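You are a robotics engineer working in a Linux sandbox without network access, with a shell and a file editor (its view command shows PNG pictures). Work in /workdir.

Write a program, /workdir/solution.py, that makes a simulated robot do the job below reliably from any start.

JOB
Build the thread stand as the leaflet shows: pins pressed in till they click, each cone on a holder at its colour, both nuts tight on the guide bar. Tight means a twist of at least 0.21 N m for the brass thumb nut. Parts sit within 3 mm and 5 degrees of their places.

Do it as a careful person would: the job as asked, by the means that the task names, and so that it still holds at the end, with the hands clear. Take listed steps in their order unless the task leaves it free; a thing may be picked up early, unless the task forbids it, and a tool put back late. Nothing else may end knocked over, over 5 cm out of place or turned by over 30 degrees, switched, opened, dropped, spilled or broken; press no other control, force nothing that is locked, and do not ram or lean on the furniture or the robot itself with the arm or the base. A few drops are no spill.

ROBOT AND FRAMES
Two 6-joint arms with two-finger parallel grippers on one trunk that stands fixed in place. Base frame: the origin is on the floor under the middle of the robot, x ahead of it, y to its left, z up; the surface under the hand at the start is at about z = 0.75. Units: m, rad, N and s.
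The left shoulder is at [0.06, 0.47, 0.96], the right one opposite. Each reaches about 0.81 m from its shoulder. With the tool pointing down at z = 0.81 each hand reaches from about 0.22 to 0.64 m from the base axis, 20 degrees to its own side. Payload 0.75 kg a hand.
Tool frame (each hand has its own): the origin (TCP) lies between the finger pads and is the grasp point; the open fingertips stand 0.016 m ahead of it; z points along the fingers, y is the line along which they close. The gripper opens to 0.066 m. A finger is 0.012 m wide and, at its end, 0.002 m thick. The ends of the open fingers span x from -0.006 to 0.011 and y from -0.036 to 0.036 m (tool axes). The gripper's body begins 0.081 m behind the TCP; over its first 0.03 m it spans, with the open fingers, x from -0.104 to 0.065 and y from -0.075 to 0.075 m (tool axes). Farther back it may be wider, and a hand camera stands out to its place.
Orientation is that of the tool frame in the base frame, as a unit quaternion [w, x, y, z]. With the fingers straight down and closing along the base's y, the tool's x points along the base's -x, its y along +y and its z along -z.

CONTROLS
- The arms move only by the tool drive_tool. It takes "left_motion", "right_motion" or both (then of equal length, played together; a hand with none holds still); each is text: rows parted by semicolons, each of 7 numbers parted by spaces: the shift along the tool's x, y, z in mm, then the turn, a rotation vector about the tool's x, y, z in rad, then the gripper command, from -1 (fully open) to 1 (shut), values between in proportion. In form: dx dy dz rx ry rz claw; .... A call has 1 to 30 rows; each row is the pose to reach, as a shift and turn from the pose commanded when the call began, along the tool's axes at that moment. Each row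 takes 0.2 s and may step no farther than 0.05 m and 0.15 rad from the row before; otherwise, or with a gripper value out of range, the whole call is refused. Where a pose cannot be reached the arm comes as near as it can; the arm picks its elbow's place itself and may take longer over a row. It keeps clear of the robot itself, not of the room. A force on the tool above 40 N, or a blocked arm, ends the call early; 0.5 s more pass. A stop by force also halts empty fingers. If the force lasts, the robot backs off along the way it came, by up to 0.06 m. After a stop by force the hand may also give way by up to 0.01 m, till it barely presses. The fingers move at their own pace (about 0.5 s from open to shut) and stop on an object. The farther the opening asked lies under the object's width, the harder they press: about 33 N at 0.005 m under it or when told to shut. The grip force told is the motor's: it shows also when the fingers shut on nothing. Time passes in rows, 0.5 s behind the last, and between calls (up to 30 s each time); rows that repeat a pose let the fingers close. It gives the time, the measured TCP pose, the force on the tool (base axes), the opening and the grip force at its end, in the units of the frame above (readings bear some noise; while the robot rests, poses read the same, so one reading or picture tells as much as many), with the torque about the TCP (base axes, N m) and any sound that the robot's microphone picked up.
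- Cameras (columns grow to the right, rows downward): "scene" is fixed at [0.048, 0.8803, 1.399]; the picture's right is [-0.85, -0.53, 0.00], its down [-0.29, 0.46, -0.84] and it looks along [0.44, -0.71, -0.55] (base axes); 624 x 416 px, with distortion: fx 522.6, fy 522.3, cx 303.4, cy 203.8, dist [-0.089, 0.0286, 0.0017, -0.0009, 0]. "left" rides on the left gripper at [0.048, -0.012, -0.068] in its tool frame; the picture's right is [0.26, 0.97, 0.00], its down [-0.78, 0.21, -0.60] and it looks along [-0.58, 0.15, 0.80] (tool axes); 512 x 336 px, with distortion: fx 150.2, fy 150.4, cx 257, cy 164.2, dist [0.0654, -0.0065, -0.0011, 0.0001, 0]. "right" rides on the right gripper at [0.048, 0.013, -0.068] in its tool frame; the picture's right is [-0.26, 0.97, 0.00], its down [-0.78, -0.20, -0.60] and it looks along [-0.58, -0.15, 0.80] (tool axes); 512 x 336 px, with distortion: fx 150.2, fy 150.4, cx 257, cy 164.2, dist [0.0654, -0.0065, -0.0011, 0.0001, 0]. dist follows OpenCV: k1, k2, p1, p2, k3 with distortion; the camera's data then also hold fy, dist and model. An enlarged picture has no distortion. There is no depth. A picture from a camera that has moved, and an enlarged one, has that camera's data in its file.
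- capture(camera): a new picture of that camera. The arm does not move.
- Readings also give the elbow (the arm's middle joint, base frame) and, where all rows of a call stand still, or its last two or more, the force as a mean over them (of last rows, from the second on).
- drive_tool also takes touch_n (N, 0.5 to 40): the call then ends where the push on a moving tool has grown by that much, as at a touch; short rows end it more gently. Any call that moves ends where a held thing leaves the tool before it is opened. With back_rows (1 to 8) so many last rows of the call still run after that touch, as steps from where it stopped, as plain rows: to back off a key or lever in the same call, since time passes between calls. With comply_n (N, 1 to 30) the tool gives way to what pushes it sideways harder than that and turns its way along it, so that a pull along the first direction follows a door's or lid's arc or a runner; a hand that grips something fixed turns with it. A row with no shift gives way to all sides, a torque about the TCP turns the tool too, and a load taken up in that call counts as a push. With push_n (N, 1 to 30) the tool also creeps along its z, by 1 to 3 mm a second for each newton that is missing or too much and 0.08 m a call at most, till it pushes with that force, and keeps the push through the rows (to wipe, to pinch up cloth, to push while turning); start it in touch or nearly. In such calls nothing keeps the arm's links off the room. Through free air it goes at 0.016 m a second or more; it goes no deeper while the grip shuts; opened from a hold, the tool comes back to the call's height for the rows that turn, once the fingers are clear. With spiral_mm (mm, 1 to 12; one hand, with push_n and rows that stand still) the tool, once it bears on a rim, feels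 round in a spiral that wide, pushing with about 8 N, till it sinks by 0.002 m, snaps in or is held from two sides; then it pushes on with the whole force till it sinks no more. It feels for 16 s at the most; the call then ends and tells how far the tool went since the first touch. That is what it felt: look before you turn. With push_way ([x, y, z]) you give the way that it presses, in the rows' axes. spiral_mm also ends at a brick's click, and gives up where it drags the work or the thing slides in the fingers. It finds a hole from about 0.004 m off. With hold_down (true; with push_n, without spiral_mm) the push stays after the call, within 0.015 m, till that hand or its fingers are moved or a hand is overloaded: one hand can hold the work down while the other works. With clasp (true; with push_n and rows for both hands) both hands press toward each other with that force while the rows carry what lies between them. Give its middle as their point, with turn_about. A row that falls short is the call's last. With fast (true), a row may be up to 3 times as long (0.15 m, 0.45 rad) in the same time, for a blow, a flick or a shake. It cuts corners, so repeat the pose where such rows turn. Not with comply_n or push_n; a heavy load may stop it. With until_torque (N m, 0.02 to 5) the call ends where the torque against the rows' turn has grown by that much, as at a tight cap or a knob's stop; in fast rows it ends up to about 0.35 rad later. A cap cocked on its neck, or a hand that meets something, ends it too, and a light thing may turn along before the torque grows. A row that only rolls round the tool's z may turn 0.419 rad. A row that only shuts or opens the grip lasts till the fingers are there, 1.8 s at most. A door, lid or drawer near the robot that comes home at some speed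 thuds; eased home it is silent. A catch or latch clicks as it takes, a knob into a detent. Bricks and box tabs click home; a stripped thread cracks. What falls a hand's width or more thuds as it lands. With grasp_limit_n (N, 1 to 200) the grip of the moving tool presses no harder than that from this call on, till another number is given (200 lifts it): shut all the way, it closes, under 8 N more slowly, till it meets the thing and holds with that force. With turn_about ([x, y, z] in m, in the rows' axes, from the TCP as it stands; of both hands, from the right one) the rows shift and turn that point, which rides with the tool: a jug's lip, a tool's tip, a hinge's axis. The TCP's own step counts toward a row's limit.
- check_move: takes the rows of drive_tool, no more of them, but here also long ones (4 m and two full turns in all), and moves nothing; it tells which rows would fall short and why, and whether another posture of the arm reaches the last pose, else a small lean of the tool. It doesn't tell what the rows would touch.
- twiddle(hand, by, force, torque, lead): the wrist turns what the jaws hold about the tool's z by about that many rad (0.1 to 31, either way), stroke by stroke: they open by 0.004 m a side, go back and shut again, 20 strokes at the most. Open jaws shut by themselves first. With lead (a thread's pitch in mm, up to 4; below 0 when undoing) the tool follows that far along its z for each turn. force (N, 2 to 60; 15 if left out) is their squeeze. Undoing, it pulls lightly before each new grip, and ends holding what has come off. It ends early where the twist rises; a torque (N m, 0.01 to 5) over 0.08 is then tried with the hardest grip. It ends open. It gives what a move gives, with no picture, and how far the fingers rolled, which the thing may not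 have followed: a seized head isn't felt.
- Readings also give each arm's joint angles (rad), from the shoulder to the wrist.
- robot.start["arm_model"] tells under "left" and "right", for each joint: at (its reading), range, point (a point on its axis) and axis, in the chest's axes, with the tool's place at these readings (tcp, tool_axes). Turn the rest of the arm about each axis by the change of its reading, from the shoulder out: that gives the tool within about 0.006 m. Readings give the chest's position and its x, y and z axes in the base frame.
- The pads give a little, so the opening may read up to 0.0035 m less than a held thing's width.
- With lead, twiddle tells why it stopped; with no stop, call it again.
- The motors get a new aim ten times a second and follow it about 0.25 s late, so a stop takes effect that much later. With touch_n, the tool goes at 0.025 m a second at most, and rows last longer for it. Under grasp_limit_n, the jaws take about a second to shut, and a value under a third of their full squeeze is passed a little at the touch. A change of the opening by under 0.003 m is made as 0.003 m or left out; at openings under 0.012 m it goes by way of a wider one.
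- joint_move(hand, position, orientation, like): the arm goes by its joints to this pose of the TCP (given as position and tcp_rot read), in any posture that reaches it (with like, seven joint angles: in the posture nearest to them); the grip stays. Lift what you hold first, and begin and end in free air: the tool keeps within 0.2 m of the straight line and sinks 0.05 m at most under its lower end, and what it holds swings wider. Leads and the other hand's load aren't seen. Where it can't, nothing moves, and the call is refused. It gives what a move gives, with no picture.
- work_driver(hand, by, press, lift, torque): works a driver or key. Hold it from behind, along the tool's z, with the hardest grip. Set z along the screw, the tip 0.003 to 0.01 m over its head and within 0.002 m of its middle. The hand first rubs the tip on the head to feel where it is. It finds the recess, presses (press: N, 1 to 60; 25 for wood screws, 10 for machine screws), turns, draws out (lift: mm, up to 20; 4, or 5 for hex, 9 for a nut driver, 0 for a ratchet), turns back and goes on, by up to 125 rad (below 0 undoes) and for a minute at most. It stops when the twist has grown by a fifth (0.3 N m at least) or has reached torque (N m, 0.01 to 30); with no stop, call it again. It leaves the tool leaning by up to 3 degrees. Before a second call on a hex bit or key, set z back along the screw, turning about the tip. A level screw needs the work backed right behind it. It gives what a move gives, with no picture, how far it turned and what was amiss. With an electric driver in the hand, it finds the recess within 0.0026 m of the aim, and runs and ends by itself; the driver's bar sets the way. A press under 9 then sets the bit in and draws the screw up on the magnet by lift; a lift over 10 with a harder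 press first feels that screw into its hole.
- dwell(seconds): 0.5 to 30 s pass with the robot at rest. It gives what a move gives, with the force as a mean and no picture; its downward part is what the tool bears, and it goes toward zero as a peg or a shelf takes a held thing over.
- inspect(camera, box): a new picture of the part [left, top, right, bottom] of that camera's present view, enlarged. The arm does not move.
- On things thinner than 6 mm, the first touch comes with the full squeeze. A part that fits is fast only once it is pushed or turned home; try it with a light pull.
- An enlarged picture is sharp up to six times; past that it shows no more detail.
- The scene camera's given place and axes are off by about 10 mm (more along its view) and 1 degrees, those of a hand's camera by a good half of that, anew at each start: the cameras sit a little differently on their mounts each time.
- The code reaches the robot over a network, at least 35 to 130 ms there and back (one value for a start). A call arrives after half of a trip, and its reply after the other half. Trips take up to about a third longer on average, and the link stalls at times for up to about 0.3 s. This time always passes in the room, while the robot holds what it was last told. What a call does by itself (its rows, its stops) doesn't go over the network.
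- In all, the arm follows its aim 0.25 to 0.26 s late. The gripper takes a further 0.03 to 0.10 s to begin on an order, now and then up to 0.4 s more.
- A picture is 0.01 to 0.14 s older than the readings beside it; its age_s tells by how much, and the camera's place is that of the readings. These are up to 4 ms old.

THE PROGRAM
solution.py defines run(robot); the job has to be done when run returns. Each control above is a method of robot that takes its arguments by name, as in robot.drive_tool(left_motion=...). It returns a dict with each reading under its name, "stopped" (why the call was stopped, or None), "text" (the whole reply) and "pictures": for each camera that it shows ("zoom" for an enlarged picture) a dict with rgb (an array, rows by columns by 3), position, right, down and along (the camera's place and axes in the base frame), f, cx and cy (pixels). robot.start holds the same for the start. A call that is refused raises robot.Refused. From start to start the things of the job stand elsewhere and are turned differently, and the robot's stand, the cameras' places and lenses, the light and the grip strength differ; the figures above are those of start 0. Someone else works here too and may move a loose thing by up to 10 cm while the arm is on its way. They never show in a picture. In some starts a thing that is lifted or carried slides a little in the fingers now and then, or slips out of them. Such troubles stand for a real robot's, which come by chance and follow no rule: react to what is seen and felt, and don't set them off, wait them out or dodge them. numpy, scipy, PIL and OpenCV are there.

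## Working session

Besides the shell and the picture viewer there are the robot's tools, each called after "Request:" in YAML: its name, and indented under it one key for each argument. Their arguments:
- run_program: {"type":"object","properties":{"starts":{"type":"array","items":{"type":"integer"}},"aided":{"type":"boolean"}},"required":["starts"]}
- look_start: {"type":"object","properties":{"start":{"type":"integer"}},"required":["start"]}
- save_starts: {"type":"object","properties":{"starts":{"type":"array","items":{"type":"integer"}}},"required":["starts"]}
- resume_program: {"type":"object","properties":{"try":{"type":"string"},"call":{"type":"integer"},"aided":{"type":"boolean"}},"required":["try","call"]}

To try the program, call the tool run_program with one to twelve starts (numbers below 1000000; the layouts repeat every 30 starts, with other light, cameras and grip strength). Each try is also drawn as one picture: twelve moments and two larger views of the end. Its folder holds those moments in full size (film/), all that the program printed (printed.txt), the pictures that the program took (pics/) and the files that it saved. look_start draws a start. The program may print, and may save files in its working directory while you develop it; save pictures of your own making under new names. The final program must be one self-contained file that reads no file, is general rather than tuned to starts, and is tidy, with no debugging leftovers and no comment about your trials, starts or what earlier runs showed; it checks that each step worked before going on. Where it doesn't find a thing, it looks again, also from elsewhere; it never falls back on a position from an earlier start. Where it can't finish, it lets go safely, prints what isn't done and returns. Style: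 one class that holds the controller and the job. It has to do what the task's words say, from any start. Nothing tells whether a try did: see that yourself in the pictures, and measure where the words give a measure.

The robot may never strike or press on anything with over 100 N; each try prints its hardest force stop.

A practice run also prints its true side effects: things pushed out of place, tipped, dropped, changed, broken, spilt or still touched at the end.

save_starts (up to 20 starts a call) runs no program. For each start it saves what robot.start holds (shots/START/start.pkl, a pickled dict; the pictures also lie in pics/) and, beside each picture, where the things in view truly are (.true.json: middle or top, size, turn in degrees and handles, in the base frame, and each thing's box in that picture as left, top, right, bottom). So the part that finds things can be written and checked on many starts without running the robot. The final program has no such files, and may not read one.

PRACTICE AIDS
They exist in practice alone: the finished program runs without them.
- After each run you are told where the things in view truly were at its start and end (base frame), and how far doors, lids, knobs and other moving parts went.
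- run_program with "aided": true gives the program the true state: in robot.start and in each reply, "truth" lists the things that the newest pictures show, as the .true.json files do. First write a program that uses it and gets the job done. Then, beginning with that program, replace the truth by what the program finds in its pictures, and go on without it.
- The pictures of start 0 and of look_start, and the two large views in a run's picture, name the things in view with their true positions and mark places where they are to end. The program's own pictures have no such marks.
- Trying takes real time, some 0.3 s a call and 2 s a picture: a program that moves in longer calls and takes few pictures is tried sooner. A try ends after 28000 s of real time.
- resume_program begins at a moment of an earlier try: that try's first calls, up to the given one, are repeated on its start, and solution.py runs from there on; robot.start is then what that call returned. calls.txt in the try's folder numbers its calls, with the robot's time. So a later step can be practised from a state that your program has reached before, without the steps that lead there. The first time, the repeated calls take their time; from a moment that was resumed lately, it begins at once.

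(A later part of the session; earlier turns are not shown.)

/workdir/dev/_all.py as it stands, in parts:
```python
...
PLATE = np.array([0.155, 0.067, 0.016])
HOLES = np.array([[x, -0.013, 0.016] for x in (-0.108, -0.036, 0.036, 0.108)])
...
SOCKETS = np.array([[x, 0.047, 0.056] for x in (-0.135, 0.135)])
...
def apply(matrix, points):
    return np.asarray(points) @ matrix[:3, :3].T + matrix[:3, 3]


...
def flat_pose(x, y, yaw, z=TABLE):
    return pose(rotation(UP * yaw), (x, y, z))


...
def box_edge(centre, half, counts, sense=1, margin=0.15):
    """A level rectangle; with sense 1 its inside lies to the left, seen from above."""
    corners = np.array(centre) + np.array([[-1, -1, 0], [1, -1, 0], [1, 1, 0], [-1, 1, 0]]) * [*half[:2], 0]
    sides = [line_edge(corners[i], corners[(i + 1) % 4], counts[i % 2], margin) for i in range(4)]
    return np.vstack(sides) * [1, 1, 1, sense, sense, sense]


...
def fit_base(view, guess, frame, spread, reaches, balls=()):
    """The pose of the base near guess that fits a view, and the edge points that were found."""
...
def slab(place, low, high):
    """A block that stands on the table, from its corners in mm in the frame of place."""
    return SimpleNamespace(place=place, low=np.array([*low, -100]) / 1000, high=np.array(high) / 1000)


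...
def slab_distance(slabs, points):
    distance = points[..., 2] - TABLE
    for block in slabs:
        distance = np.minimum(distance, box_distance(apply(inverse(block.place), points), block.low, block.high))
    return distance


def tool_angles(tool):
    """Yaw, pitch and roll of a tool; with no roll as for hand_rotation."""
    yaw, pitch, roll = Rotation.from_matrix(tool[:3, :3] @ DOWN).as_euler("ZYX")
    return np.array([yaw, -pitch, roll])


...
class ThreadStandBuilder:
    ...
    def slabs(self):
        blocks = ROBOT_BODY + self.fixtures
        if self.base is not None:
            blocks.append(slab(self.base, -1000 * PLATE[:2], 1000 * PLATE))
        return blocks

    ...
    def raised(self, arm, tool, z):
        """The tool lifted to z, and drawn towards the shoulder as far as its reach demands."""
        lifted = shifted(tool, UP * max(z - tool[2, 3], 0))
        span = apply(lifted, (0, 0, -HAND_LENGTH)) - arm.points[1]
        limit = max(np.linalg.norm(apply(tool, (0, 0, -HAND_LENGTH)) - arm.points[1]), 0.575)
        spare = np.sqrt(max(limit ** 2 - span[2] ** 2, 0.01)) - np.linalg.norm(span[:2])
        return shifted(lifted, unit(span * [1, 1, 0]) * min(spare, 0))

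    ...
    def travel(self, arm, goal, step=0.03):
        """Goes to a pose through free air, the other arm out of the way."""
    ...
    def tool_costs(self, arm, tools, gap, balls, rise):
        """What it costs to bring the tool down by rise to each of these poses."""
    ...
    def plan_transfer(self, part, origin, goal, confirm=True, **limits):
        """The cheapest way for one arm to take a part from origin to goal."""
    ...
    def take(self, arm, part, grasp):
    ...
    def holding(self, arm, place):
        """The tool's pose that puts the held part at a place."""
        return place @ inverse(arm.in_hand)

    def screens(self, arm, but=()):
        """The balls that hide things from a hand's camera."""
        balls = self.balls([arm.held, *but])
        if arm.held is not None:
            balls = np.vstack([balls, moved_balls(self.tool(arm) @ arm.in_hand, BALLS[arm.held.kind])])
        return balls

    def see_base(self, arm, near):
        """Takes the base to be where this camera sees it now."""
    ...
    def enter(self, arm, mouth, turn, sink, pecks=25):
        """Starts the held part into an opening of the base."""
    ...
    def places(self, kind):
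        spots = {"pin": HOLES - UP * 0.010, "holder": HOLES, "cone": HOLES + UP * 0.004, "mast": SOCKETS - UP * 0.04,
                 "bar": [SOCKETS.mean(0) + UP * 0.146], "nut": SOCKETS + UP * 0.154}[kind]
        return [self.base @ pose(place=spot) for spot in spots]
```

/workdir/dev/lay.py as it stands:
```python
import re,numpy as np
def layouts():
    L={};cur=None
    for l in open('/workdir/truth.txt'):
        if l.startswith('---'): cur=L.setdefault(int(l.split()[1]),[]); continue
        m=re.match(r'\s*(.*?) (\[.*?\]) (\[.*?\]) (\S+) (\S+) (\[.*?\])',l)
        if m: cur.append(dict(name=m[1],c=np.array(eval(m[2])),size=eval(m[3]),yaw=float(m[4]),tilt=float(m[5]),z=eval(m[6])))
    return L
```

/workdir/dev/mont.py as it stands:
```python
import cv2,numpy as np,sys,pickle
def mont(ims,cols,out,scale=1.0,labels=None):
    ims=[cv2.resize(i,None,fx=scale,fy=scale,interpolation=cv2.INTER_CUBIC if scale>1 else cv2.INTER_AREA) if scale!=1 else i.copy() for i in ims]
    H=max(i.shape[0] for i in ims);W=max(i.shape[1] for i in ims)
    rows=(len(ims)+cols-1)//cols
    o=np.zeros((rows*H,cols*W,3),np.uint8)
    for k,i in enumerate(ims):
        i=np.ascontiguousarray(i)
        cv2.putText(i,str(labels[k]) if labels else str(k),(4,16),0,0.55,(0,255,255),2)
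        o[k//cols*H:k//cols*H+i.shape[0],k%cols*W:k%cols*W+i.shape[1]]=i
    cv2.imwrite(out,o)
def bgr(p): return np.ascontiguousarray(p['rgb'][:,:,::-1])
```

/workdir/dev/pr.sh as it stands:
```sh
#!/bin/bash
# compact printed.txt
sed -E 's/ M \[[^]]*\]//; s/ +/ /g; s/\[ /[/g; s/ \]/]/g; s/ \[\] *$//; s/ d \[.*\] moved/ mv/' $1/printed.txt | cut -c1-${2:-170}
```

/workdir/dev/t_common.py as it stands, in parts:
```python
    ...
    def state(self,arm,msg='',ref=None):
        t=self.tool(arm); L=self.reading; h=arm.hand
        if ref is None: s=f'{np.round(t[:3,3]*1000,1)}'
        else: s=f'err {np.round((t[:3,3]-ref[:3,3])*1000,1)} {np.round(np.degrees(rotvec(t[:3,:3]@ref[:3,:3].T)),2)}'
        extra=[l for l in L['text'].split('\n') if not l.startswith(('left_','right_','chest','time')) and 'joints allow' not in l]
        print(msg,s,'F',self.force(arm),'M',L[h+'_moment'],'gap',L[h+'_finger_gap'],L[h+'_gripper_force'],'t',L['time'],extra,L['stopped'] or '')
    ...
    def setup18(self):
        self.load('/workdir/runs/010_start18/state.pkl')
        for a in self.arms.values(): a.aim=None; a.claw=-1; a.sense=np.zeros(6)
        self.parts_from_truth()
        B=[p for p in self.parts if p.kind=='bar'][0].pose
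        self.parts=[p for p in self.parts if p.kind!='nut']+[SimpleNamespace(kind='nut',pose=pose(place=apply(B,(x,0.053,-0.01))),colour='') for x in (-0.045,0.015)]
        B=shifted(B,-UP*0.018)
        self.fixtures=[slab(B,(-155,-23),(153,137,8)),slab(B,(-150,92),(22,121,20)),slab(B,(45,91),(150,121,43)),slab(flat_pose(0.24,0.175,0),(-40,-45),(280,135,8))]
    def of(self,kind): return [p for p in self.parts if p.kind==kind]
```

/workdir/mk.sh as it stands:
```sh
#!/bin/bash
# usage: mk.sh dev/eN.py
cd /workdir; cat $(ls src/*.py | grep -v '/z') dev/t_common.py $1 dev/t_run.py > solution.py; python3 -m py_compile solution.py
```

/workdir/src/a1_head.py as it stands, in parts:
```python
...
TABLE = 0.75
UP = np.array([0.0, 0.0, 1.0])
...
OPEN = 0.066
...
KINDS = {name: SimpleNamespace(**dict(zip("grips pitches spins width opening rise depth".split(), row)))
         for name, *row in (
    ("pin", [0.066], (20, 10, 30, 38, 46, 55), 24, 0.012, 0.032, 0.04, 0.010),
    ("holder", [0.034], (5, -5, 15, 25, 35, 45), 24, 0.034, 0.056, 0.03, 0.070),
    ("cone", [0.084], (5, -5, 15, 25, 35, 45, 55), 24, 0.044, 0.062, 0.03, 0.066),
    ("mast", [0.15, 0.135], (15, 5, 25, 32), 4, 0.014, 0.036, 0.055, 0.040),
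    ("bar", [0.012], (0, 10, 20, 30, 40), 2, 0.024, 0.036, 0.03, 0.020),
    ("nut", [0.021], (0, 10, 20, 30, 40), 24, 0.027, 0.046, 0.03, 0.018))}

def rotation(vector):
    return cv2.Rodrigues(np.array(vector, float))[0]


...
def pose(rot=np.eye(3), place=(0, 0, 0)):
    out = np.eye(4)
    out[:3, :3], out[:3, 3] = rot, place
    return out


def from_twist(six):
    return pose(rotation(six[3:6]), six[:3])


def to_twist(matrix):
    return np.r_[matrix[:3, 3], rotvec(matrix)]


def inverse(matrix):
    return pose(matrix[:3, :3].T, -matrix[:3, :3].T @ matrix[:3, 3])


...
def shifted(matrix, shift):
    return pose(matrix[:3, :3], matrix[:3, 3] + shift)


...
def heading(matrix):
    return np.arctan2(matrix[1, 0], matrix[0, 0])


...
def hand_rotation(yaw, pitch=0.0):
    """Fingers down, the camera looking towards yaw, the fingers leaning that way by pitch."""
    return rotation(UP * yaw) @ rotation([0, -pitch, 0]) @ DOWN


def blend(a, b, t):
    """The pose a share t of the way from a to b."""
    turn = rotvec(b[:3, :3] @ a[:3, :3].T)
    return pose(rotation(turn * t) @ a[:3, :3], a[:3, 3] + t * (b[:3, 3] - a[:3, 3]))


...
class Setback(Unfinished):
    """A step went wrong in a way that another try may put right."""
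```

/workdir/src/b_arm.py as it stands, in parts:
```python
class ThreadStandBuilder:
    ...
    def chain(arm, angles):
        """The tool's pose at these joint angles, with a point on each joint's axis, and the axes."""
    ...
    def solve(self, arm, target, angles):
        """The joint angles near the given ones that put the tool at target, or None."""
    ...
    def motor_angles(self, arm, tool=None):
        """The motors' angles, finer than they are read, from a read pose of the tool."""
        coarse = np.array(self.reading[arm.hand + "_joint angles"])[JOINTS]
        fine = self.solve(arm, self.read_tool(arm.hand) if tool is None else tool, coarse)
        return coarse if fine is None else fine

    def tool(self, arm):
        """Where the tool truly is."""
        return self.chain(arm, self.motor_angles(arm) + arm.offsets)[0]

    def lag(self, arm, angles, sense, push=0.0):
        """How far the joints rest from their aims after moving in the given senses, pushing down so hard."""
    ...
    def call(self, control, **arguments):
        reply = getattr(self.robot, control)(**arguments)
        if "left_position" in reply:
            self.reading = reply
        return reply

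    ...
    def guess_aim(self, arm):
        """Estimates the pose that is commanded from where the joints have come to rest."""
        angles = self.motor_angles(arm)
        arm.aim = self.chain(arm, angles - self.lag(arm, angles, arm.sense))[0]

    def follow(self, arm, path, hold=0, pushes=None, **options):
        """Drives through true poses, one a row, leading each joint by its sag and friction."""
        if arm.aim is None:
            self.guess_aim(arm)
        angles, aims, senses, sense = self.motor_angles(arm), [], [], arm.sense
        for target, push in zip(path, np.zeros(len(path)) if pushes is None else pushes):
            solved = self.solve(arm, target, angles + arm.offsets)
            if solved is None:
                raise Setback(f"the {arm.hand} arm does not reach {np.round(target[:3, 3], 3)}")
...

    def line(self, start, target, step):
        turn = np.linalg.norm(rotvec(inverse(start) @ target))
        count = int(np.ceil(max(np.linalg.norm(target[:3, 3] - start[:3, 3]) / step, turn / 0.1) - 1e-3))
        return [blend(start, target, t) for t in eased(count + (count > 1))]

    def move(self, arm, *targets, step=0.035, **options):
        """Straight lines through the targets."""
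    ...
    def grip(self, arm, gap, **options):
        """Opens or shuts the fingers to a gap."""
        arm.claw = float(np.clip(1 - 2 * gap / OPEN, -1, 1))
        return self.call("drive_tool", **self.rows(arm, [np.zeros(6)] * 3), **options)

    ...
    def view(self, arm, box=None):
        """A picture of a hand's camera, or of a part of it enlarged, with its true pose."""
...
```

View /workdir/v/a.png

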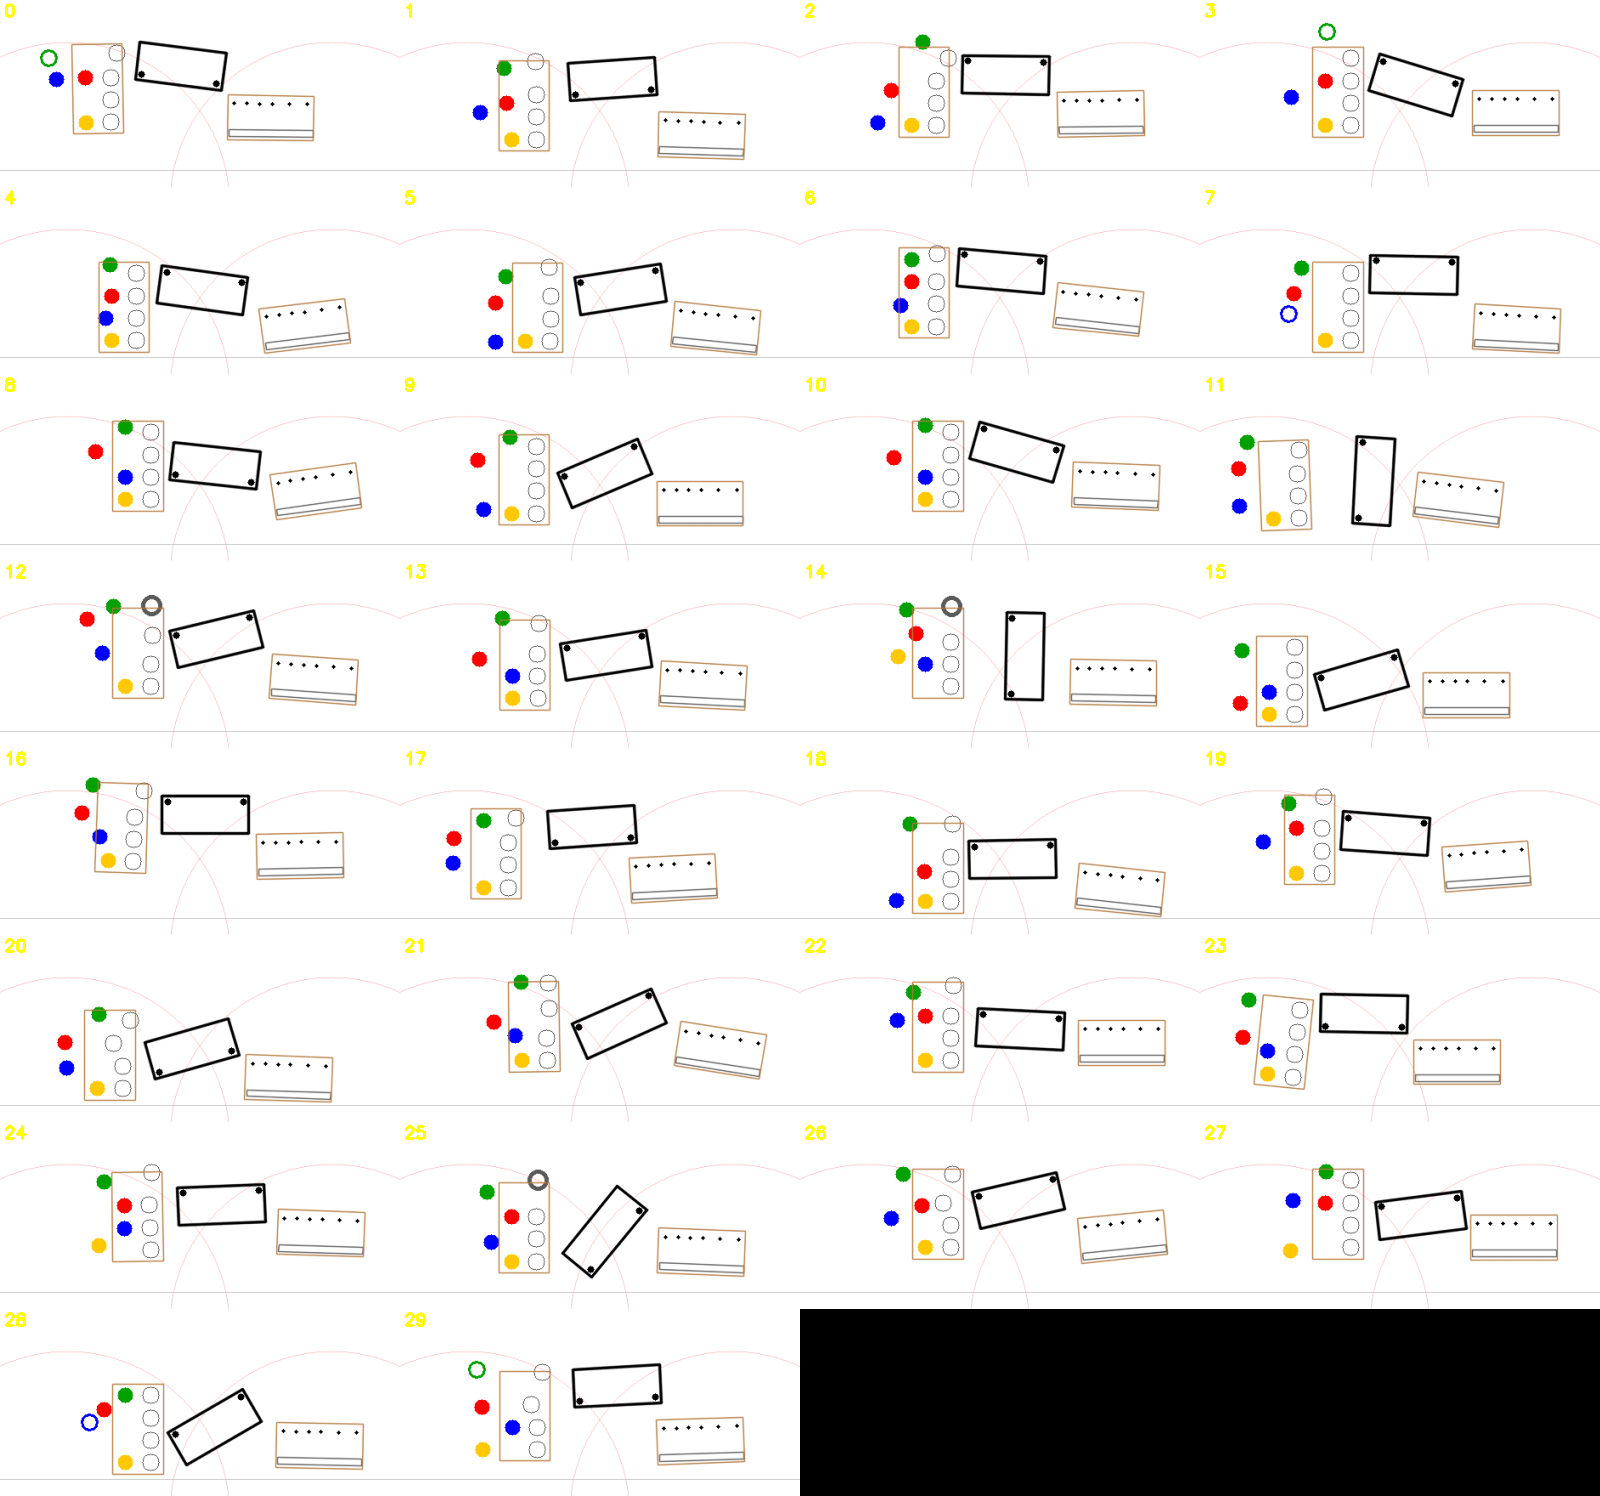

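```bash
cd /workdir && cat > dev/m4.py <<'E'
from off import *
from lay import *
L=layouts(); ims=[]
SH={'left':np.array([0.06,0.47]),'right':np.array([0.06,-0.47])}
def spots(C,P):
    c,s=np.cos(C[:,2:]),np.sin(C[:,2:]); return np.stack([C[:,:1]+c*P[:,0]-s*P[:,1],C[:,1:2]+s*P[:,0]+c*P[:,1]],-1)
def strain(S,h,r,w): return (np.maximum(np.linalg.norm(S-SH[h],axis=-1)-r,0)/w)**2+(np.maximum(0.25-S[...,0],0)/0.02)**2
def costs(C):
    H,K=spots(C,HOLES),spots(C,SOCKETS); out=[]
    for S,r,w,pen in ((H,0.58,0.04,3),(K,0.57,0.03,3)):
        a,b=strain(S,'right',r,w),strain(S,'left',r,w)
        out.append(np.minimum(a,pen+(a+b).min(1,keepdims=True)+b).sum(1))
    a,b=strain(H,'left',0.57,0.04),strain(H,'right',0.57,0.04); out.append(2*np.minimum(a,1.5+b).sum(1))
    out.append(strain(K.mean(1),'right',0.53,0.03))
    a,b=strain(K,'right',0.49,0.02),strain(K,'left',0.49,0.02); out.append(np.minimum(a,1+b).sum(1))
    return np.array(out)
OUT=box_edge((0,0,0),PLATE,(9,5),margin=0)[:,:3]
for n,T in L.items():
    im=np.full((290,470,3),255,np.uint8)
    def px(p): return (int(235-(p[1])*330),int(290-(p[0]-0.0)*330))
    def poly(P,col,t=1): cv2.polylines(im,[np.array([px(p) for p in P])],True,col,t,cv2.LINE_AA)
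    def rect(M,x0,x1,y0,y1,col,t=1): poly(apply(M,[[x0,y0,0],[x1,y0,0],[x1,y1,0],[x0,y1,0]]),col,t)
    H=[t for t in T if 'holder' in t['name']]; pins=[t for t in T if 'pin' in t['name']]; slabs=[]
    b=[t for t in T if 'base' in t['name']][0]; b=np.r_[b['c'][:2],np.radians(b['yaw'])]
    p=pins[0]; M=flat_pose(*p['c'][:2],np.radians(p['yaw']))@flat_pose(0.131,-0.106,0,0); rect(M,-.155,.153,-.023,.137,(60,120,180)); slabs.append(slab(M,(-155,-23),(153,137,100)))
    for k,h in enumerate(H):
        if abs(h['yaw']+90)<12 and h['tilt']<1 and len(H)==4 and abs(h['z'][0]-0.758)<1e-3:
            M=flat_pose(*h['c'][:2],np.radians(h['yaw']+90))@flat_pose(-0.08*k,0,0,0); rect(M,-.04,.28,-.045,.135,(60,120,180)); slabs.append(slab(M,(-40,-45),(280,135,100))); break
    C=np.array(list(product(np.arange(0.26,0.47,0.01),np.arange(-0.15,0.2,0.01),b[2]+np.radians(np.arange(-float(sys.argv[1]),float(sys.argv[1])+1,7.5)))))
    O=spots(C,OUT); O=np.dstack([O,np.full(O.shape[:2],0.8)])
    room=slab_distance(slabs,O).min(1); c=costs(C)
    tot=c.sum(0)+(np.maximum(0.025-room,0)/0.008)**2+np.where((room<0.008)|(O[...,0].min(1)<0.19),np.inf,0)+2*(C[:,2]-b[2])**2+3*np.linalg.norm(C[:,:2]-b[:2],axis=1)
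    i=tot.argmin()
    for q,col in ((b,(180,180,180)),(C[i],(0,0,0))):
        M=flat_pose(*q); rect(M,-.155,.155,-.067,.067,col,2)
        for s in SOCKETS: cv2.circle(im,px(apply(M,s)),4,col,-1)
    K=spots(C[i:i+1],SOCKETS)[0]
    print(n,'stay %.0f'%costs(b[None]).sum(),'->',np.round(C[i,:2],2),'turn %d'%np.degrees(C[i,2]-b[2]),np.round(c[:,i],1),'room %.0f'%(room[i]*1000),'R',np.round(np.linalg.norm(K-SH['right'],axis=1),2),'L',np.round(np.linalg.norm(K-SH['left'],axis=1),2))
    ims.append(im[50:250,60:420])
mont(ims,6,"/workdir/v/a.png",0.7,[str(i) for i in range(30)])
E
cd dev && python3 m4.py 45
```

```text
0 stay 160 -> [0.3  0.08] turn 7 [5.1 3.  0.  3.1 1. ] room 23 R [0.46 0.71] L [0.56 0.32]
1 stay 56 -> [ 0.36 -0.01] turn 29 [0.6 0.1 4.3 0.  1. ] room 24 R [0.47 0.58] L [0.7  0.44]
2 stay 172 -> [ 0.26 -0.03] turn 0 [0.1 3.5 3.2 0.  1. ] room 21 R [0.63 0.39] L [0.44 0.68]
3 stay 130 -> [ 0.27 -0.06] turn 14 [0.  1.2 4.  0.  1. ] room 36 R [0.6  0.37] L [0.48 0.71]
4 stay 54 -> [ 0.26 -0.04] turn 7 [0.1 2.4 3.2 0.  1. ] room 19 R [0.62 0.38] L [0.45 0.69]
5 stay 34 -> [ 0.27 -0.06] turn -7 [0.  1.1 4.1 0.  1. ] room 34 R [0.6  0.38] L [0.47 0.71]
6 stay 127 -> [ 0.27 -0.02] turn 7 [0.1 5.2 3.  0.  1. ] room 18 R [0.64 0.41] L [0.43 0.68]
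7 stay 91 -> [ 0.26 -0.06] turn 0 [0.1 0.9 4.  0.  1. ] room 34 R [0.6  0.37] L [0.47 0.71]
8 stay 35 -> [ 0.3  -0.05] turn 7 [0.  0.3 5.1 0.  1. ] room 23 R [0.35 0.59] L [0.68 0.43]
9 stay 60 -> [ 0.26 -0.03] turn -22 [0.1 3.4 3.2 0.  1. ] room 19 R [0.63 0.39] L [0.44 0.68]
10 stay 165 -> [ 0.26 -0.06] turn 14 [0.1 0.9 4.  0.  1. ] room 36 R [0.6  0.37] L [0.47 0.71]
11 stay 89 -> [0.37 0.08] turn 29 [ 6.1  6.5  0.  18.4  3.4] room 16 R [0.56 0.77] L [0.44 0.5 ]
12 stay 124 -> [ 0.26 -0.06] turn -14 [0.1 0.9 4.  0.  1. ] room 33 R [0.6  0.37] L [0.47 0.71]
13 stay 69 -> [ 0.27 -0.03] turn -7 [0.  3.9 3.  0.  1. ] room 25 R [0.63 0.4 ] L [0.44 0.69]
14 stay 116 -> [ 0.35 -0.07] turn -45 [0.  0.1 6.2 0.1 6.2] room 24 R [0.58 0.54] L [0.47 0.73]
15 stay 83 -> [0.26 0.09] turn -14 [4.3 3.  0.2 7.6 1. ] room 17 R [0.74 0.49] L [0.35 0.57]
16 stay 237 -> [ 0.28 -0.03] turn 7 [0.  4.2 3.1 0.  1. ] room 25 R [0.63 0.42] L [0.44 0.69]
17 stay 89 -> [0.3  0.07] turn 0 [4.5 3.1 0.  1.8 1.1] room 23 R [0.45 0.7 ] L [0.57 0.33]
18 stay 27 -> [ 0.26 -0.06] turn 0 [0.1 0.9 4.1 0.  1. ] room 34 R [0.6  0.37] L [0.46 0.71]
19 stay 123 -> [0.27 0.03] turn 0 [2.4 6.8 0.1 0.9 1. ] room 28 R [0.69 0.44] L [0.41 0.63]
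20 stay 19 -> [0.36 0.  ] turn 22 [0.7 0.3 3.6 0.  1.3] room 38 R [0.48 0.58] L [0.7  0.43]
21 stay 70 -> [ 0.27 -0.06] turn -22 [0.  1.1 4.1 0.  1. ] room 45 R [0.6  0.38] L [0.47 0.71]
22 stay 66 -> [ 0.27 -0.06] turn 0 [0.  1.2 4.  0.  1. ] room 37 R [0.6  0.37] L [0.48 0.71]
23 stay 132 -> [0.3  0.12] turn 0 [6.5 3.  0.  9.3 1. ] room 15 R [0.49 0.75] L [0.52 0.29]
24 stay 103 -> [ 0.27 -0.06] turn 0 [0.  1.1 4.1 0.  1. ] room 33 R [0.6  0.38] L [0.47 0.71]
25 stay 11 -> [ 0.37 -0.01] turn -7 [0.2 0.1 4.5 0.  1.2] room 31 R [0.49 0.56] L [0.71 0.45]
26 stay 117 -> [ 0.27 -0.06] turn -14 [0.  1.2 4.  0.  1. ] room 36 R [0.6  0.37] L [0.48 0.71]
27 stay 58 -> [ 0.26 -0.06] turn -7 [0.1 0.9 4.  0.  1. ] room 36 R [0.6  0.37] L [0.47 0.71]
28 stay 15 -> [ 0.26 -0.06] turn -30 [0.1 0.9 4.  0.  1. ] room 35 R [0.6  0.37] L [0.47 0.71]
29 stay 60 -> [ 0.3  -0.03] turn 0 [0.3 1.2 3.7 0.  1. ] room 20 R [0.36 0.6 ] L [0.67 0.41]
```

View /workdir/v/a.png

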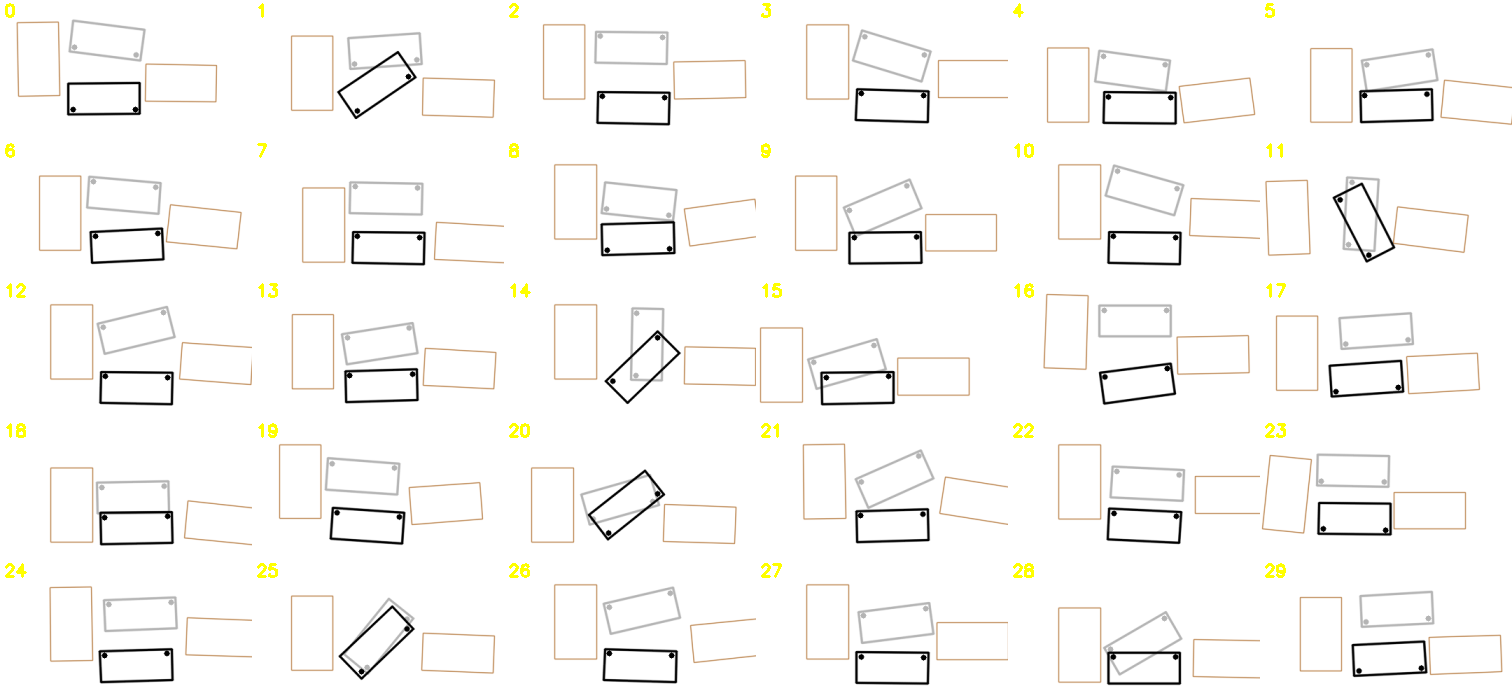

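```bash
cd /workdir && python3 - <<'E'
s=open('src/b_arm.py').read()
old=s[s.index("    def follow("):s.index("    def line(")]
new='''    def lead(self, arm, path, pushes=None):
        """The poses to command for a path of true poses, leading each joint by its sag and friction."""
        if arm.aim is None:
            self.guess_aim(arm)
        angles, sense, steps = self.motor_angles(arm), arm.sense, []
        for target, push in zip(path, np.zeros(len(path)) if pushes is None else pushes):
            solved = self.solve(arm, target, angles + arm.offsets)
            if solved is None:
                raise Setback(f"the {arm.hand} arm does not reach {np.round(target[:3, 3], 3)}")
            step = solved - arm.offsets - angles
            sense = np.clip(sense + step / 0.001, -1, 1)
            angles = angles + step
            steps.append(self.chain(arm, angles - self.lag(arm, angles, sense, push))[0])
        arm.sense = sense
        return steps

    def play(self, arms, aims, **options):
        """Commands a list of poses to each of the arms, in step."""
        queue = list(zip(*aims))
        while queue:
            rows = [np.zeros((len(arms), 6))]
            while queue and len(rows) <= 30:
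                row = np.array([to_twist(inverse(arm.aim) @ aim) for arm, aim in zip(arms, queue[0])])
                if len(rows) > 1 and np.linalg.norm(row[:, 3:], axis=1).max() > 2.8:
                    break
                parts = np.ceil((np.linalg.norm((row - rows[-1]).reshape(-1, 2, 3), axis=2) / [0.049, 0.145]).max())
                rows.append(rows[-1] + (row - rows[-1]) / max(parts, 1))
                if parts <= 1:
                    queue.pop(0)
            motions = {}
            for arm, twists in zip(arms, np.swapaxes(rows[1:], 0, 1)):
                motions.update(self.rows(arm, twists))
                arm.aim = arm.aim @ from_twist(twists[-1])
            reply = self.call("drive_tool", **motions, **options)
            if reply["stopped"] or "out of reach" in reply["text"]:
                for arm in arms:
                    arm.aim = None
                break
        return reply

    def follow(self, arm, path, pushes=None, **options):
        """Drives through true poses, one a row."""
        return self.play([arm], [self.lead(arm, path, pushes)], **options)

'''
s=s.replace(old,new)
open('src/b_arm.py','w').write(s)
s=open('src/a1_head.py').read()
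s=s.replace('''    ("nut", [0.021]''','''    ("socket", [-0.011], (10, 0, 20, 30, 40, 48), 4, 0.028, 0.054, 0.04, 0.0),
    ("nut", [0.021]''')
open('src/a1_head.py','w').write(s)
E
cat > src/e_base.py <<'E'

    # ---------------------------------------------------------------- moving the base

    def socket_grasp(self, arm, socket, way):
        """The cheapest hold on a socket along a way of the base: its cost, and the tool's pose on the base."""
        kind = KINDS["socket"]
        pitches = np.repeat(kind.pitches, 4)
        grasps = np.array([pose(hand_rotation(k * np.pi / 2, np.radians(pitch)), socket + UP * kind.grips[0])
                           for k, pitch in enumerate(pitches)])
        balls = self.balls(["base"])
        cost = np.max([self.tool_costs(arm, place @ grasps, kind.opening, balls, kind.rise) for place in way], 0)
        cost += ((pitches - kind.pitches[0]) / 26) ** 2
        return cost.min(), grasps[cost.argmin()]

    def drag_base(self, goal):
        """Draws the base over the table by both sockets."""
        arms, kind = list(self.arms.values()), KINDS["socket"]
        way = [blend(self.base, goal, t) for t in (0, 0.5, 1)]
        holds = min(([self.socket_grasp(arm, socket, way) for arm, socket in zip(arms, order)]
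                     for order in (SOCKETS, SOCKETS[::-1])), key=lambda pair: pair[0][0] + pair[1][0])
        print("holds", [(round(c, 1), np.round(np.degrees(tool_angles(self.base @ g)))) for c, g in holds])
        for arm, (_, grasp) in zip(arms, holds):
            arm.claw = 1 - 2 * kind.opening / OPEN
            self.travel(arm, self.raised(arm, self.base @ grasp, TABLE + 0.12))
            self.see_base(arm, apply(self.base, grasp[:3, 3]))
            self.move(arm, shifted(self.base @ grasp, UP * 0.035), self.base @ grasp, step=0.02)
            self.grip(arm, 0)
            arm.parked = True
        way = self.line(self.base, goal, 0.012)
        self.play(arms, [self.lead(arm, [place @ grasp for place in way]) for arm, (_, grasp) in zip(arms, holds)])
        for arm, (_, grasp) in zip(arms, holds):
            self.state(arm, "dragged", goal @ grasp)
        self.base = goal
        for arm in arms:
            self.move(arm, self.tool(arm))
            self.grip(arm, kind.opening)
            self.move(arm, shifted(self.tool(arm), UP * 0.07))
            arm.parked = False
E
cat > dev/e13.py <<'E'
VERBOSE=('travel','grip')
def main(s,R,Lf):
    s.setup18()
    s.drag_base(flat_pose(0.27,-0.05,-np.pi/2))
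    v=s.view(R)
    f=fit_base(v,s.base,s.base,(0.01,0.01,0.002,0.01,0.01,0.05),(20,12,6,4,2,2),s.screens(R)); print(f.count,f.share,f.pose[:3,3],np.degrees(heading(f.pose))); s.base=f.pose
    left=s.of('mast')
    for n in (0,1):
        goal=s.places('mast')[n]
        plans=[(s.plan_transfer(p,p.pose,goal,confirm=False),p) for p in left]; print([round(p[0].cost,1) for p in plans])
        part=min(plans,key=lambda x:x[0].cost)[1]; pl=s.plan_transfer(part,part.pose,goal); arm=pl.arm; left=[p for p in left if p is not part]
        print('MAST',n,pl.cost,arm.hand)
        s.take(arm,part,pl.grasp)
        for k in range(4):
            s.enter(arm,SOCKETS[n],pl.spin,0.002)
            if k<3: s.move(arm,shifted(s.tool(arm),UP*0.03)); s.move(arm,shifted(s.tool(arm),np.array([0.02*(k-1),-0.04,0.])))
        T=s.holding(arm,s.base@pose(rotation(UP*pl.spin),SOCKETS[n]-UP*0.042)); s.move(arm,T,step=0.005); s.state(arm,'down',T)
        s.move(arm,s.tool(arm)); part.pose=s.tool(arm)@arm.in_hand; s.grip(arm,0.036); arm.held=None
        s.move(arm,shifted(s.tool(arm),UP*0.08))
E
./mk.sh dev/e13.py
```

```text
(no output)
```

Request:
run_program:
  starts: [18]
  aided: true

```text
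start 18: the program ran to its end; ended at 122 s after 84 calls; force stops 0; side effects: ts mast0 is still touched; picture: runs/022_start18/film.png
truly, at the start (base frame, m): thread stand base middle [0.391, -0.046, 0.778], turned -89.0 degrees; cone holder middle [0.24, 0.175, 0.779], turned -90.0 degrees; red thread cone middle [0.347, 0.267, 0.811], turned -46.0 degrees; cone holder middle [0.32, 0.175, 0.779], turned -90.0 degrees; yellow thread cone middle [0.24, 0.265, 0.811], turned -90.0 degrees; cone holder middle [0.4, 0.175, 0.779], turned -90.0 degrees; green thread cone middle [0.516, 0.321, 0.807], turned 74.0 degrees; cone holder middle [0.517, 0.168, 0.779], turned -2.0 degrees; blue thread cone middle [0.244, 0.367, 0.803], turned 16.0 degrees; square mast middle [0.323, -0.5, 0.861], turned -96.0 degrees; square mast middle [0.317, -0.563, 0.861], turned -96.0 degrees; thread guide bar middle [0.224, -0.425, 0.772], turned -96.0 degrees; spool pin middle [0.343, -0.305, 0.8], turned -96.0 degrees; spool pin middle [0.339, -0.349, 0.8], turned -96.0 degrees; spool pin middle [0.334, -0.394, 0.8], turned -96.0 degrees; spool pin middle [0.329, -0.439, 0.8], turned -96.0 degrees
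truly, at the end (base frame, m): thread stand base middle [0.28, -0.048, 0.778], turned -90.0 degrees; cone holder middle [0.24, 0.175, 0.779], turned -90.0 degrees; red thread cone middle [0.347, 0.267, 0.811], turned -46.0 degrees; cone holder middle [0.32, 0.175, 0.779], turned -90.0 degrees; yellow thread cone middle [0.24, 0.265, 0.811], turned -90.0 degrees; cone holder middle [0.4, 0.175, 0.779], turned -90.0 degrees; green thread cone middle [0.516, 0.321, 0.807], turned 74.0 degrees; cone holder middle [0.517, 0.168, 0.779], turned -2.0 degrees; blue thread cone middle [0.244, 0.367, 0.803], turned 16.0 degrees; square mast middle [0.327, 0.084, 0.909], turned 92.0 degrees; square mast middle [0.317, -0.563, 0.861], turned -96.0 degrees; thread guide bar middle [0.224, -0.425, 0.772], turned -96.0 degrees; spool pin middle [0.343, -0.305, 0.8], turned -96.0 degrees; spool pin middle [0.339, -0.349, 0.8], turned -96.0 degrees; spool pin middle [0.334, -0.394, 0.8], turned -96.0 degrees; spool pin middle [0.329, -0.439, 0.8], turned -96.0 degrees
nk 1.1 miss [ 2.97 -0.97  0.  ] [ 0.2 -0.2 -0.4] lead [-0.2  0.1  0. ]
peck err [-1.4  1.1 -1. ] [ 0.39  0.21 -0.11] F [1.  1.7 6.1] M [-0.3, 0.05, 0.1] gap 0.0131 33.0 t 100.4 [] 
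   near 0 0.0 [0. 0. 0.]
  PECK 16 sunk 1.0 miss [-1.64  0.56  0.  ] [-0.   0.2  0. ] lead [-1.7  0.6  0. ]
peck err [-0.7  1.3 -0.9] [ 0.32  0.44 -0.55] F [1.  1.6 5.7] M [-0.24, 0.2, 0.16] gap 0.0131 33.2 t 103.1 [] 
   near 0 0.0 [0. 0. 0.]
  PECK 17 sunk 0.9 miss [-2.24  0.89  0.  ] [-0.   0.6 -0.5] lead [-0.8  0.3  0. ]
peck err [ 0.2  1.1 -1.2] [ 0.52  0.2  -0.41] F [0.8 1.3 6. ] M [-0.25, 0.12, 0.13] gap 0.0131 33.0 t 105.8 [] 
   near 0 0.0 [0. 0. 0.]
  PECK 18 sunk 1.2 miss [-0.33  0.15  0.  ] [ 0.   0.2 -0.6] lead [ 0.3 -0.2  0. ]
peck err [ 1.  -0.3 -1.3] [ 0.42  0.02 -0.25] F [-2.  -3.   5.4] M [-0.12, -0.04, -0.12] gap 0.0131 32.8 t 108.5 [] 
   near 0 0.0 [0. 0. 0.]
  PECK 19 sunk 1.3 miss [0.71 0.09 0.  ] [ 0.4  0.  -0.3] lead [ 0.4 -0.2  0. ]
peck err [ 0.8 -0.2 -1.4] [ 0.34 -0.13 -0.15] F [-1.1 -2.1  4.9] M [-0.26, 0.07, 0.13] gap 0.0131 32.6 t 111.1 [] 
   near 0 0.0 [0. 0. 0.]
  PECK 20 sunk 1.4 miss [ 0.96 -0.22  0.  ] [ 0.3 -0.1  0.1] lead [ 0.1 -0.3  0. ]
peck err [ 0.8  0.3 -1.4] [ 0.45 -0.02 -0.11] F [2.5 1.5 6.5] M [-0.18, 0.09, 0.12] gap 0.0131 33.7 t 113.8 [] 
   near 0 0.0 [0. 0. 0.]
  PECK 21 sunk 1.4 miss [ 1.11 -1.13  0.  ] [-0.2 -0.1 -0.1] lead [-0.4 -0.2  0. ]
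peck err [-0.8  1.1 -1.3] [ 0.39 -0.06  0.04] F [2.1 1.6 6.1] M [-0.27, 0.1, 0.13] gap 0.0131 33.3 t 116.5 [] 
   near 0 0.0 [0. 0. 0.]
  PECK 22 sunk 1.3 miss [-0.87 -0.34  0.  ] [-0.2 -0.   0. ] lead [-0.9  0.4  0. ]
peck err [-0.5  0.7 -1.4] [ 0.17  0.37 -0.41] F [ 0.2 -0.3  4.5] M [-0.24, 0.17, 0.16] gap 0.0131 33.3 t 119.2 [] 
   near 0 0.0 [0. 0. 0.]
  PECK 23 sunk 1.4 miss [-1.39 -0.02  0.  ] [-0.1  0.3 -0.5] lead [-0.5  0.6  0. ]
peck err [ 1.1  0.4 -1.6] [ 0.26 -0.16 -0.27] F [1.  0.5 5.4] M [-0.19, 0.07, 0.09] gap 0.0131 33.0 t 121.8 [] 
   near 0 0.0 [0. 0. 0.]
  PECK 24 sunk 1.6 miss [ 1.19 -0.15  0.  ] [ 0.2 -0.1 -0.2] lead [0.2 0.6 0. ]
Traceback (most recent call last):
  File "solution.py", line 1206, in run
    try: main(s,s.arms['right'],s.arms['left'])
         ~~~~^^^^^^^^^^^^^^^^^^^^^^^^^^^^^^^^^^
  File "solution.py", line 1176, in main
    s.enter(arm,SOCKETS[n],pl.spin,0.002)
    ~~~~~~~^^^^^^^^^^^^^^^^^^^^^^^^^^^^^^
  File "solution.py", line 1031, in enter
    raise Setback("no entry")
<run_path>.Setback: no entry

wall 134.07579493522644 cpu 3.601235229 sim 121.8
```

```bash
cd /workdir && dev/pr.sh runs/022_start18 160 | grep -v 'near\|peck' | head -90
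```

```text
holds [(np.float64(0.1), array([-89., 10., 0.])), (np.float64(0.1), array([1., 10., 0.]))]
 travel right [0.33 -0.42 1.08] [17. -0. 0.] err [1. 1.4 -1.4] [-0.25 0.32 0.17] F [5.3 1. 3.3] gap 0.0659 0.0 t 3.0
 travel left [0.436 0.089 0.87] [-89. 10. 0.] err [1.1 0.5 -1.2] [0.1 -0.14 0.02] F [-4.9 4.5 0.2] gap 0.054 0.0 t 7.6
 base 203 0.95 [-0.1 0.1 -0.3 0. -0.1 0.]
 grip [434.9 89.5 791.3] F [-0.06 0.04 4.36] gap 0.0277 33.0 t 10.8
 travel right [0.439 -0.181 0.87] [1. 10. 0.] err [1.2 0.2 -1.2] [-0.15 -0.15 -0.02] F [-4. -3.6 2.2] gap 0.054 0.0 t 14.0
 base 70 0.95 [0.9 -0.4 0.2 0.1 -0.2 -0.3]
 grip [437.6 -181.4 792.] F [-1. -0.48 2.75] gap 0.0279 33.1 t 17.8
dragged err [7.2 2.7 -2.] [-0.3 -0.34 0.52] F [8.7 -8.8 -7.2] gap 0.0279 33.2 t 20.7
dragged err [-1.4 1.8 -2.2] [0.06 -0.11 0.49] F [7. 9.1 -9.4] gap 0.0279 32.7 t 20.7
 grip [322.8 88.6 793.2] F [2.89 -4.07 -3.69] gap 0.0538 0.0 t 22.8
 grip [314.7 -184.6 792.6] F [3.7 4.49 -3.54] gap 0.0538 0.1 t 26.1
91 1.0 [0.27996812 -0.04830638 0.74986997] -89.94259352642754
[np.float64(1.0), np.float64(1.0)]
MAST 0 0.9994931907185416 right
 travel left [0.33 0.42 1.08] [-17. -0. 0.] err [0.6 0.2 -0.9] [0.12 -0.24 -0.05] F [0.2 0.4 -3.6] gap 0.0538 0.0 t 31.2
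 travel right [0.323 -0.5 1.005] [-96. 32. 0.] err [0.2 -0.7 -0.1] [-0.4 0.03 -0.08] F [0.4 0.6 3.5] gap 0.0357 0.0 t 37.7
 grip [323.7 -502.3 907.5] F [-3.6 -1.07 -0.15] gap 0.0131 33.0 t 41.9
 travel right [0.327 0.086 0.97] [91. 32. 0.] err [-3.2 -0.6 -3.6] [-0.12 0.22 0.03] F [1.2 1.4 0.4] gap 0.0131 33.0 t 54.0
 base 9 0.69 [-3.3 -0. 0. -0. 0. 0.1]
 PECK 0 sunk 1.3 miss [0.49 3.89 0.] [1.1 0.3 -0.6] lead [0. 0. 0.]
 PECK 1 sunk 1.2 miss [0.75 -1.6 0.] [0. -0. -0.3] lead [-0.2 -1.9 0.]
 PECK 2 sunk 0.8 miss [0.04 -0.43 0.] [-0. 0. 0.2] lead [-0.6 -1.1 0.]
 PECK 3 sunk 0.2 miss [-1.15 -0.33 0.] [-0.9 0.4 -0.2] lead [-0.6 -0.9 0.]
 PECK 4 sunk 0.3 miss [-0.51 0.36 0.] [-0.6 0.2 -0.3] lead [-0.1 -0.8 0.]
 PECK 5 sunk 0.3 miss [-1.09 -0.51 0.] [-0.6 0.4 -0.3] lead [0.2 -0.9 0.]
 PECK 6 sunk 0.3 miss [0.69 -0.54 0.] [-0.8 0.2 -0.5] lead [0.7 -0.7 0.]
 PECK 7 sunk 0.4 miss [0.28 0.6 0.] [0. 0.2 -0.2] lead [0.4 -0.4 0.]
 PECK 8 sunk 0.4 miss [0.45 0.17 0.] [-0.1 0. 0.1] lead [0.2 -0.7 0.]
 PECK 9 sunk 0.5 miss [-0.76 -0.84 0.] [-0.5 0.4 -0.5] lead [0. -0.8 0.]
 PECK 10 sunk 0.6 miss [0.42 0.99 0.] [0.2 0.3 -0.3] lead [0.4 -0.4 0.]
 PECK 11 sunk 0.9 miss [0.01 -0.71 0.] [-0.3 0.1 -0.1] lead [0.2 -0.9 0.]
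 PECK 12 sunk 0.9 miss [1.4 -1.61 0.] [-0. -0. -0.3] lead [0.2 -0.5 0.]
 PECK 13 sunk 0.9 miss [-1.21 1.33 0.] [-0.1 0.4 -0.5] lead [-0.5 0.3 0.]
 PECK 14 sunk 1.0 miss [0.55 -0.92 0.] [-0.3 0. -0.4] lead [0.1 -0.4 0.]
 PECK 15 sunk 1.1 miss [2.97 -0.97 0.] [0.2 -0.2 -0.4] lead [-0.2 0.1 0.]
 PECK 16 sunk 1.0 miss [-1.64 0.56 0.] [-0. 0.2 0.] lead [-1.7 0.6 0.]
 PECK 17 sunk 0.9 miss [-2.24 0.89 0.] [-0. 0.6 -0.5] lead [-0.8 0.3 0.]
 PECK 18 sunk 1.2 miss [-0.33 0.15 0.] [0. 0.2 -0.6] lead [0.3 -0.2 0.]
 PECK 19 sunk 1.3 miss [0.71 0.09 0.] [0.4 0. -0.3] lead [0.4 -0.2 0.]
 PECK 20 sunk 1.4 miss [0.96 -0.22 0.] [0.3 -0.1 0.1] lead [0.1 -0.3 0.]
 PECK 21 sunk 1.4 miss [1.11 -1.13 0.] [-0.2 -0.1 -0.1] lead [-0.4 -0.2 0.]
 PECK 22 sunk 1.3 miss [-0.87 -0.34 0.] [-0.2 -0. 0.] lead [-0.9 0.4 0.]
 PECK 23 sunk 1.4 miss [-1.39 -0.02 0.] [-0.1 0.3 -0.5] lead [-0.5 0.6 0.]
 PECK 24 sunk 1.6 miss [1.19 -0.15 0.] [0.2 -0.1 -0.2] lead [0.2 0.6 0.]
Traceback (most recent call last):
 File "solution.py", line 1206, in run
 try: main(s,s.arms['right'],s.arms['left'])
 ~~~~^^^^^^^^^^^^^^^^^^^^^^^^^^^^^^^^^^
 File "solution.py", line 1176, in main
 s.enter(arm,SOCKETS[n],pl.spin,0.002)
 ~~~~~~~^^^^^^^^^^^^^^^^^^^^^^^^^^^^^^
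 File "solution.py", line 1031, in enter
 raise Setback("no entry")
<run_path>.Setback: no entry

wall 134.07579493522644 cpu 3.601235229 sim 121.8
```

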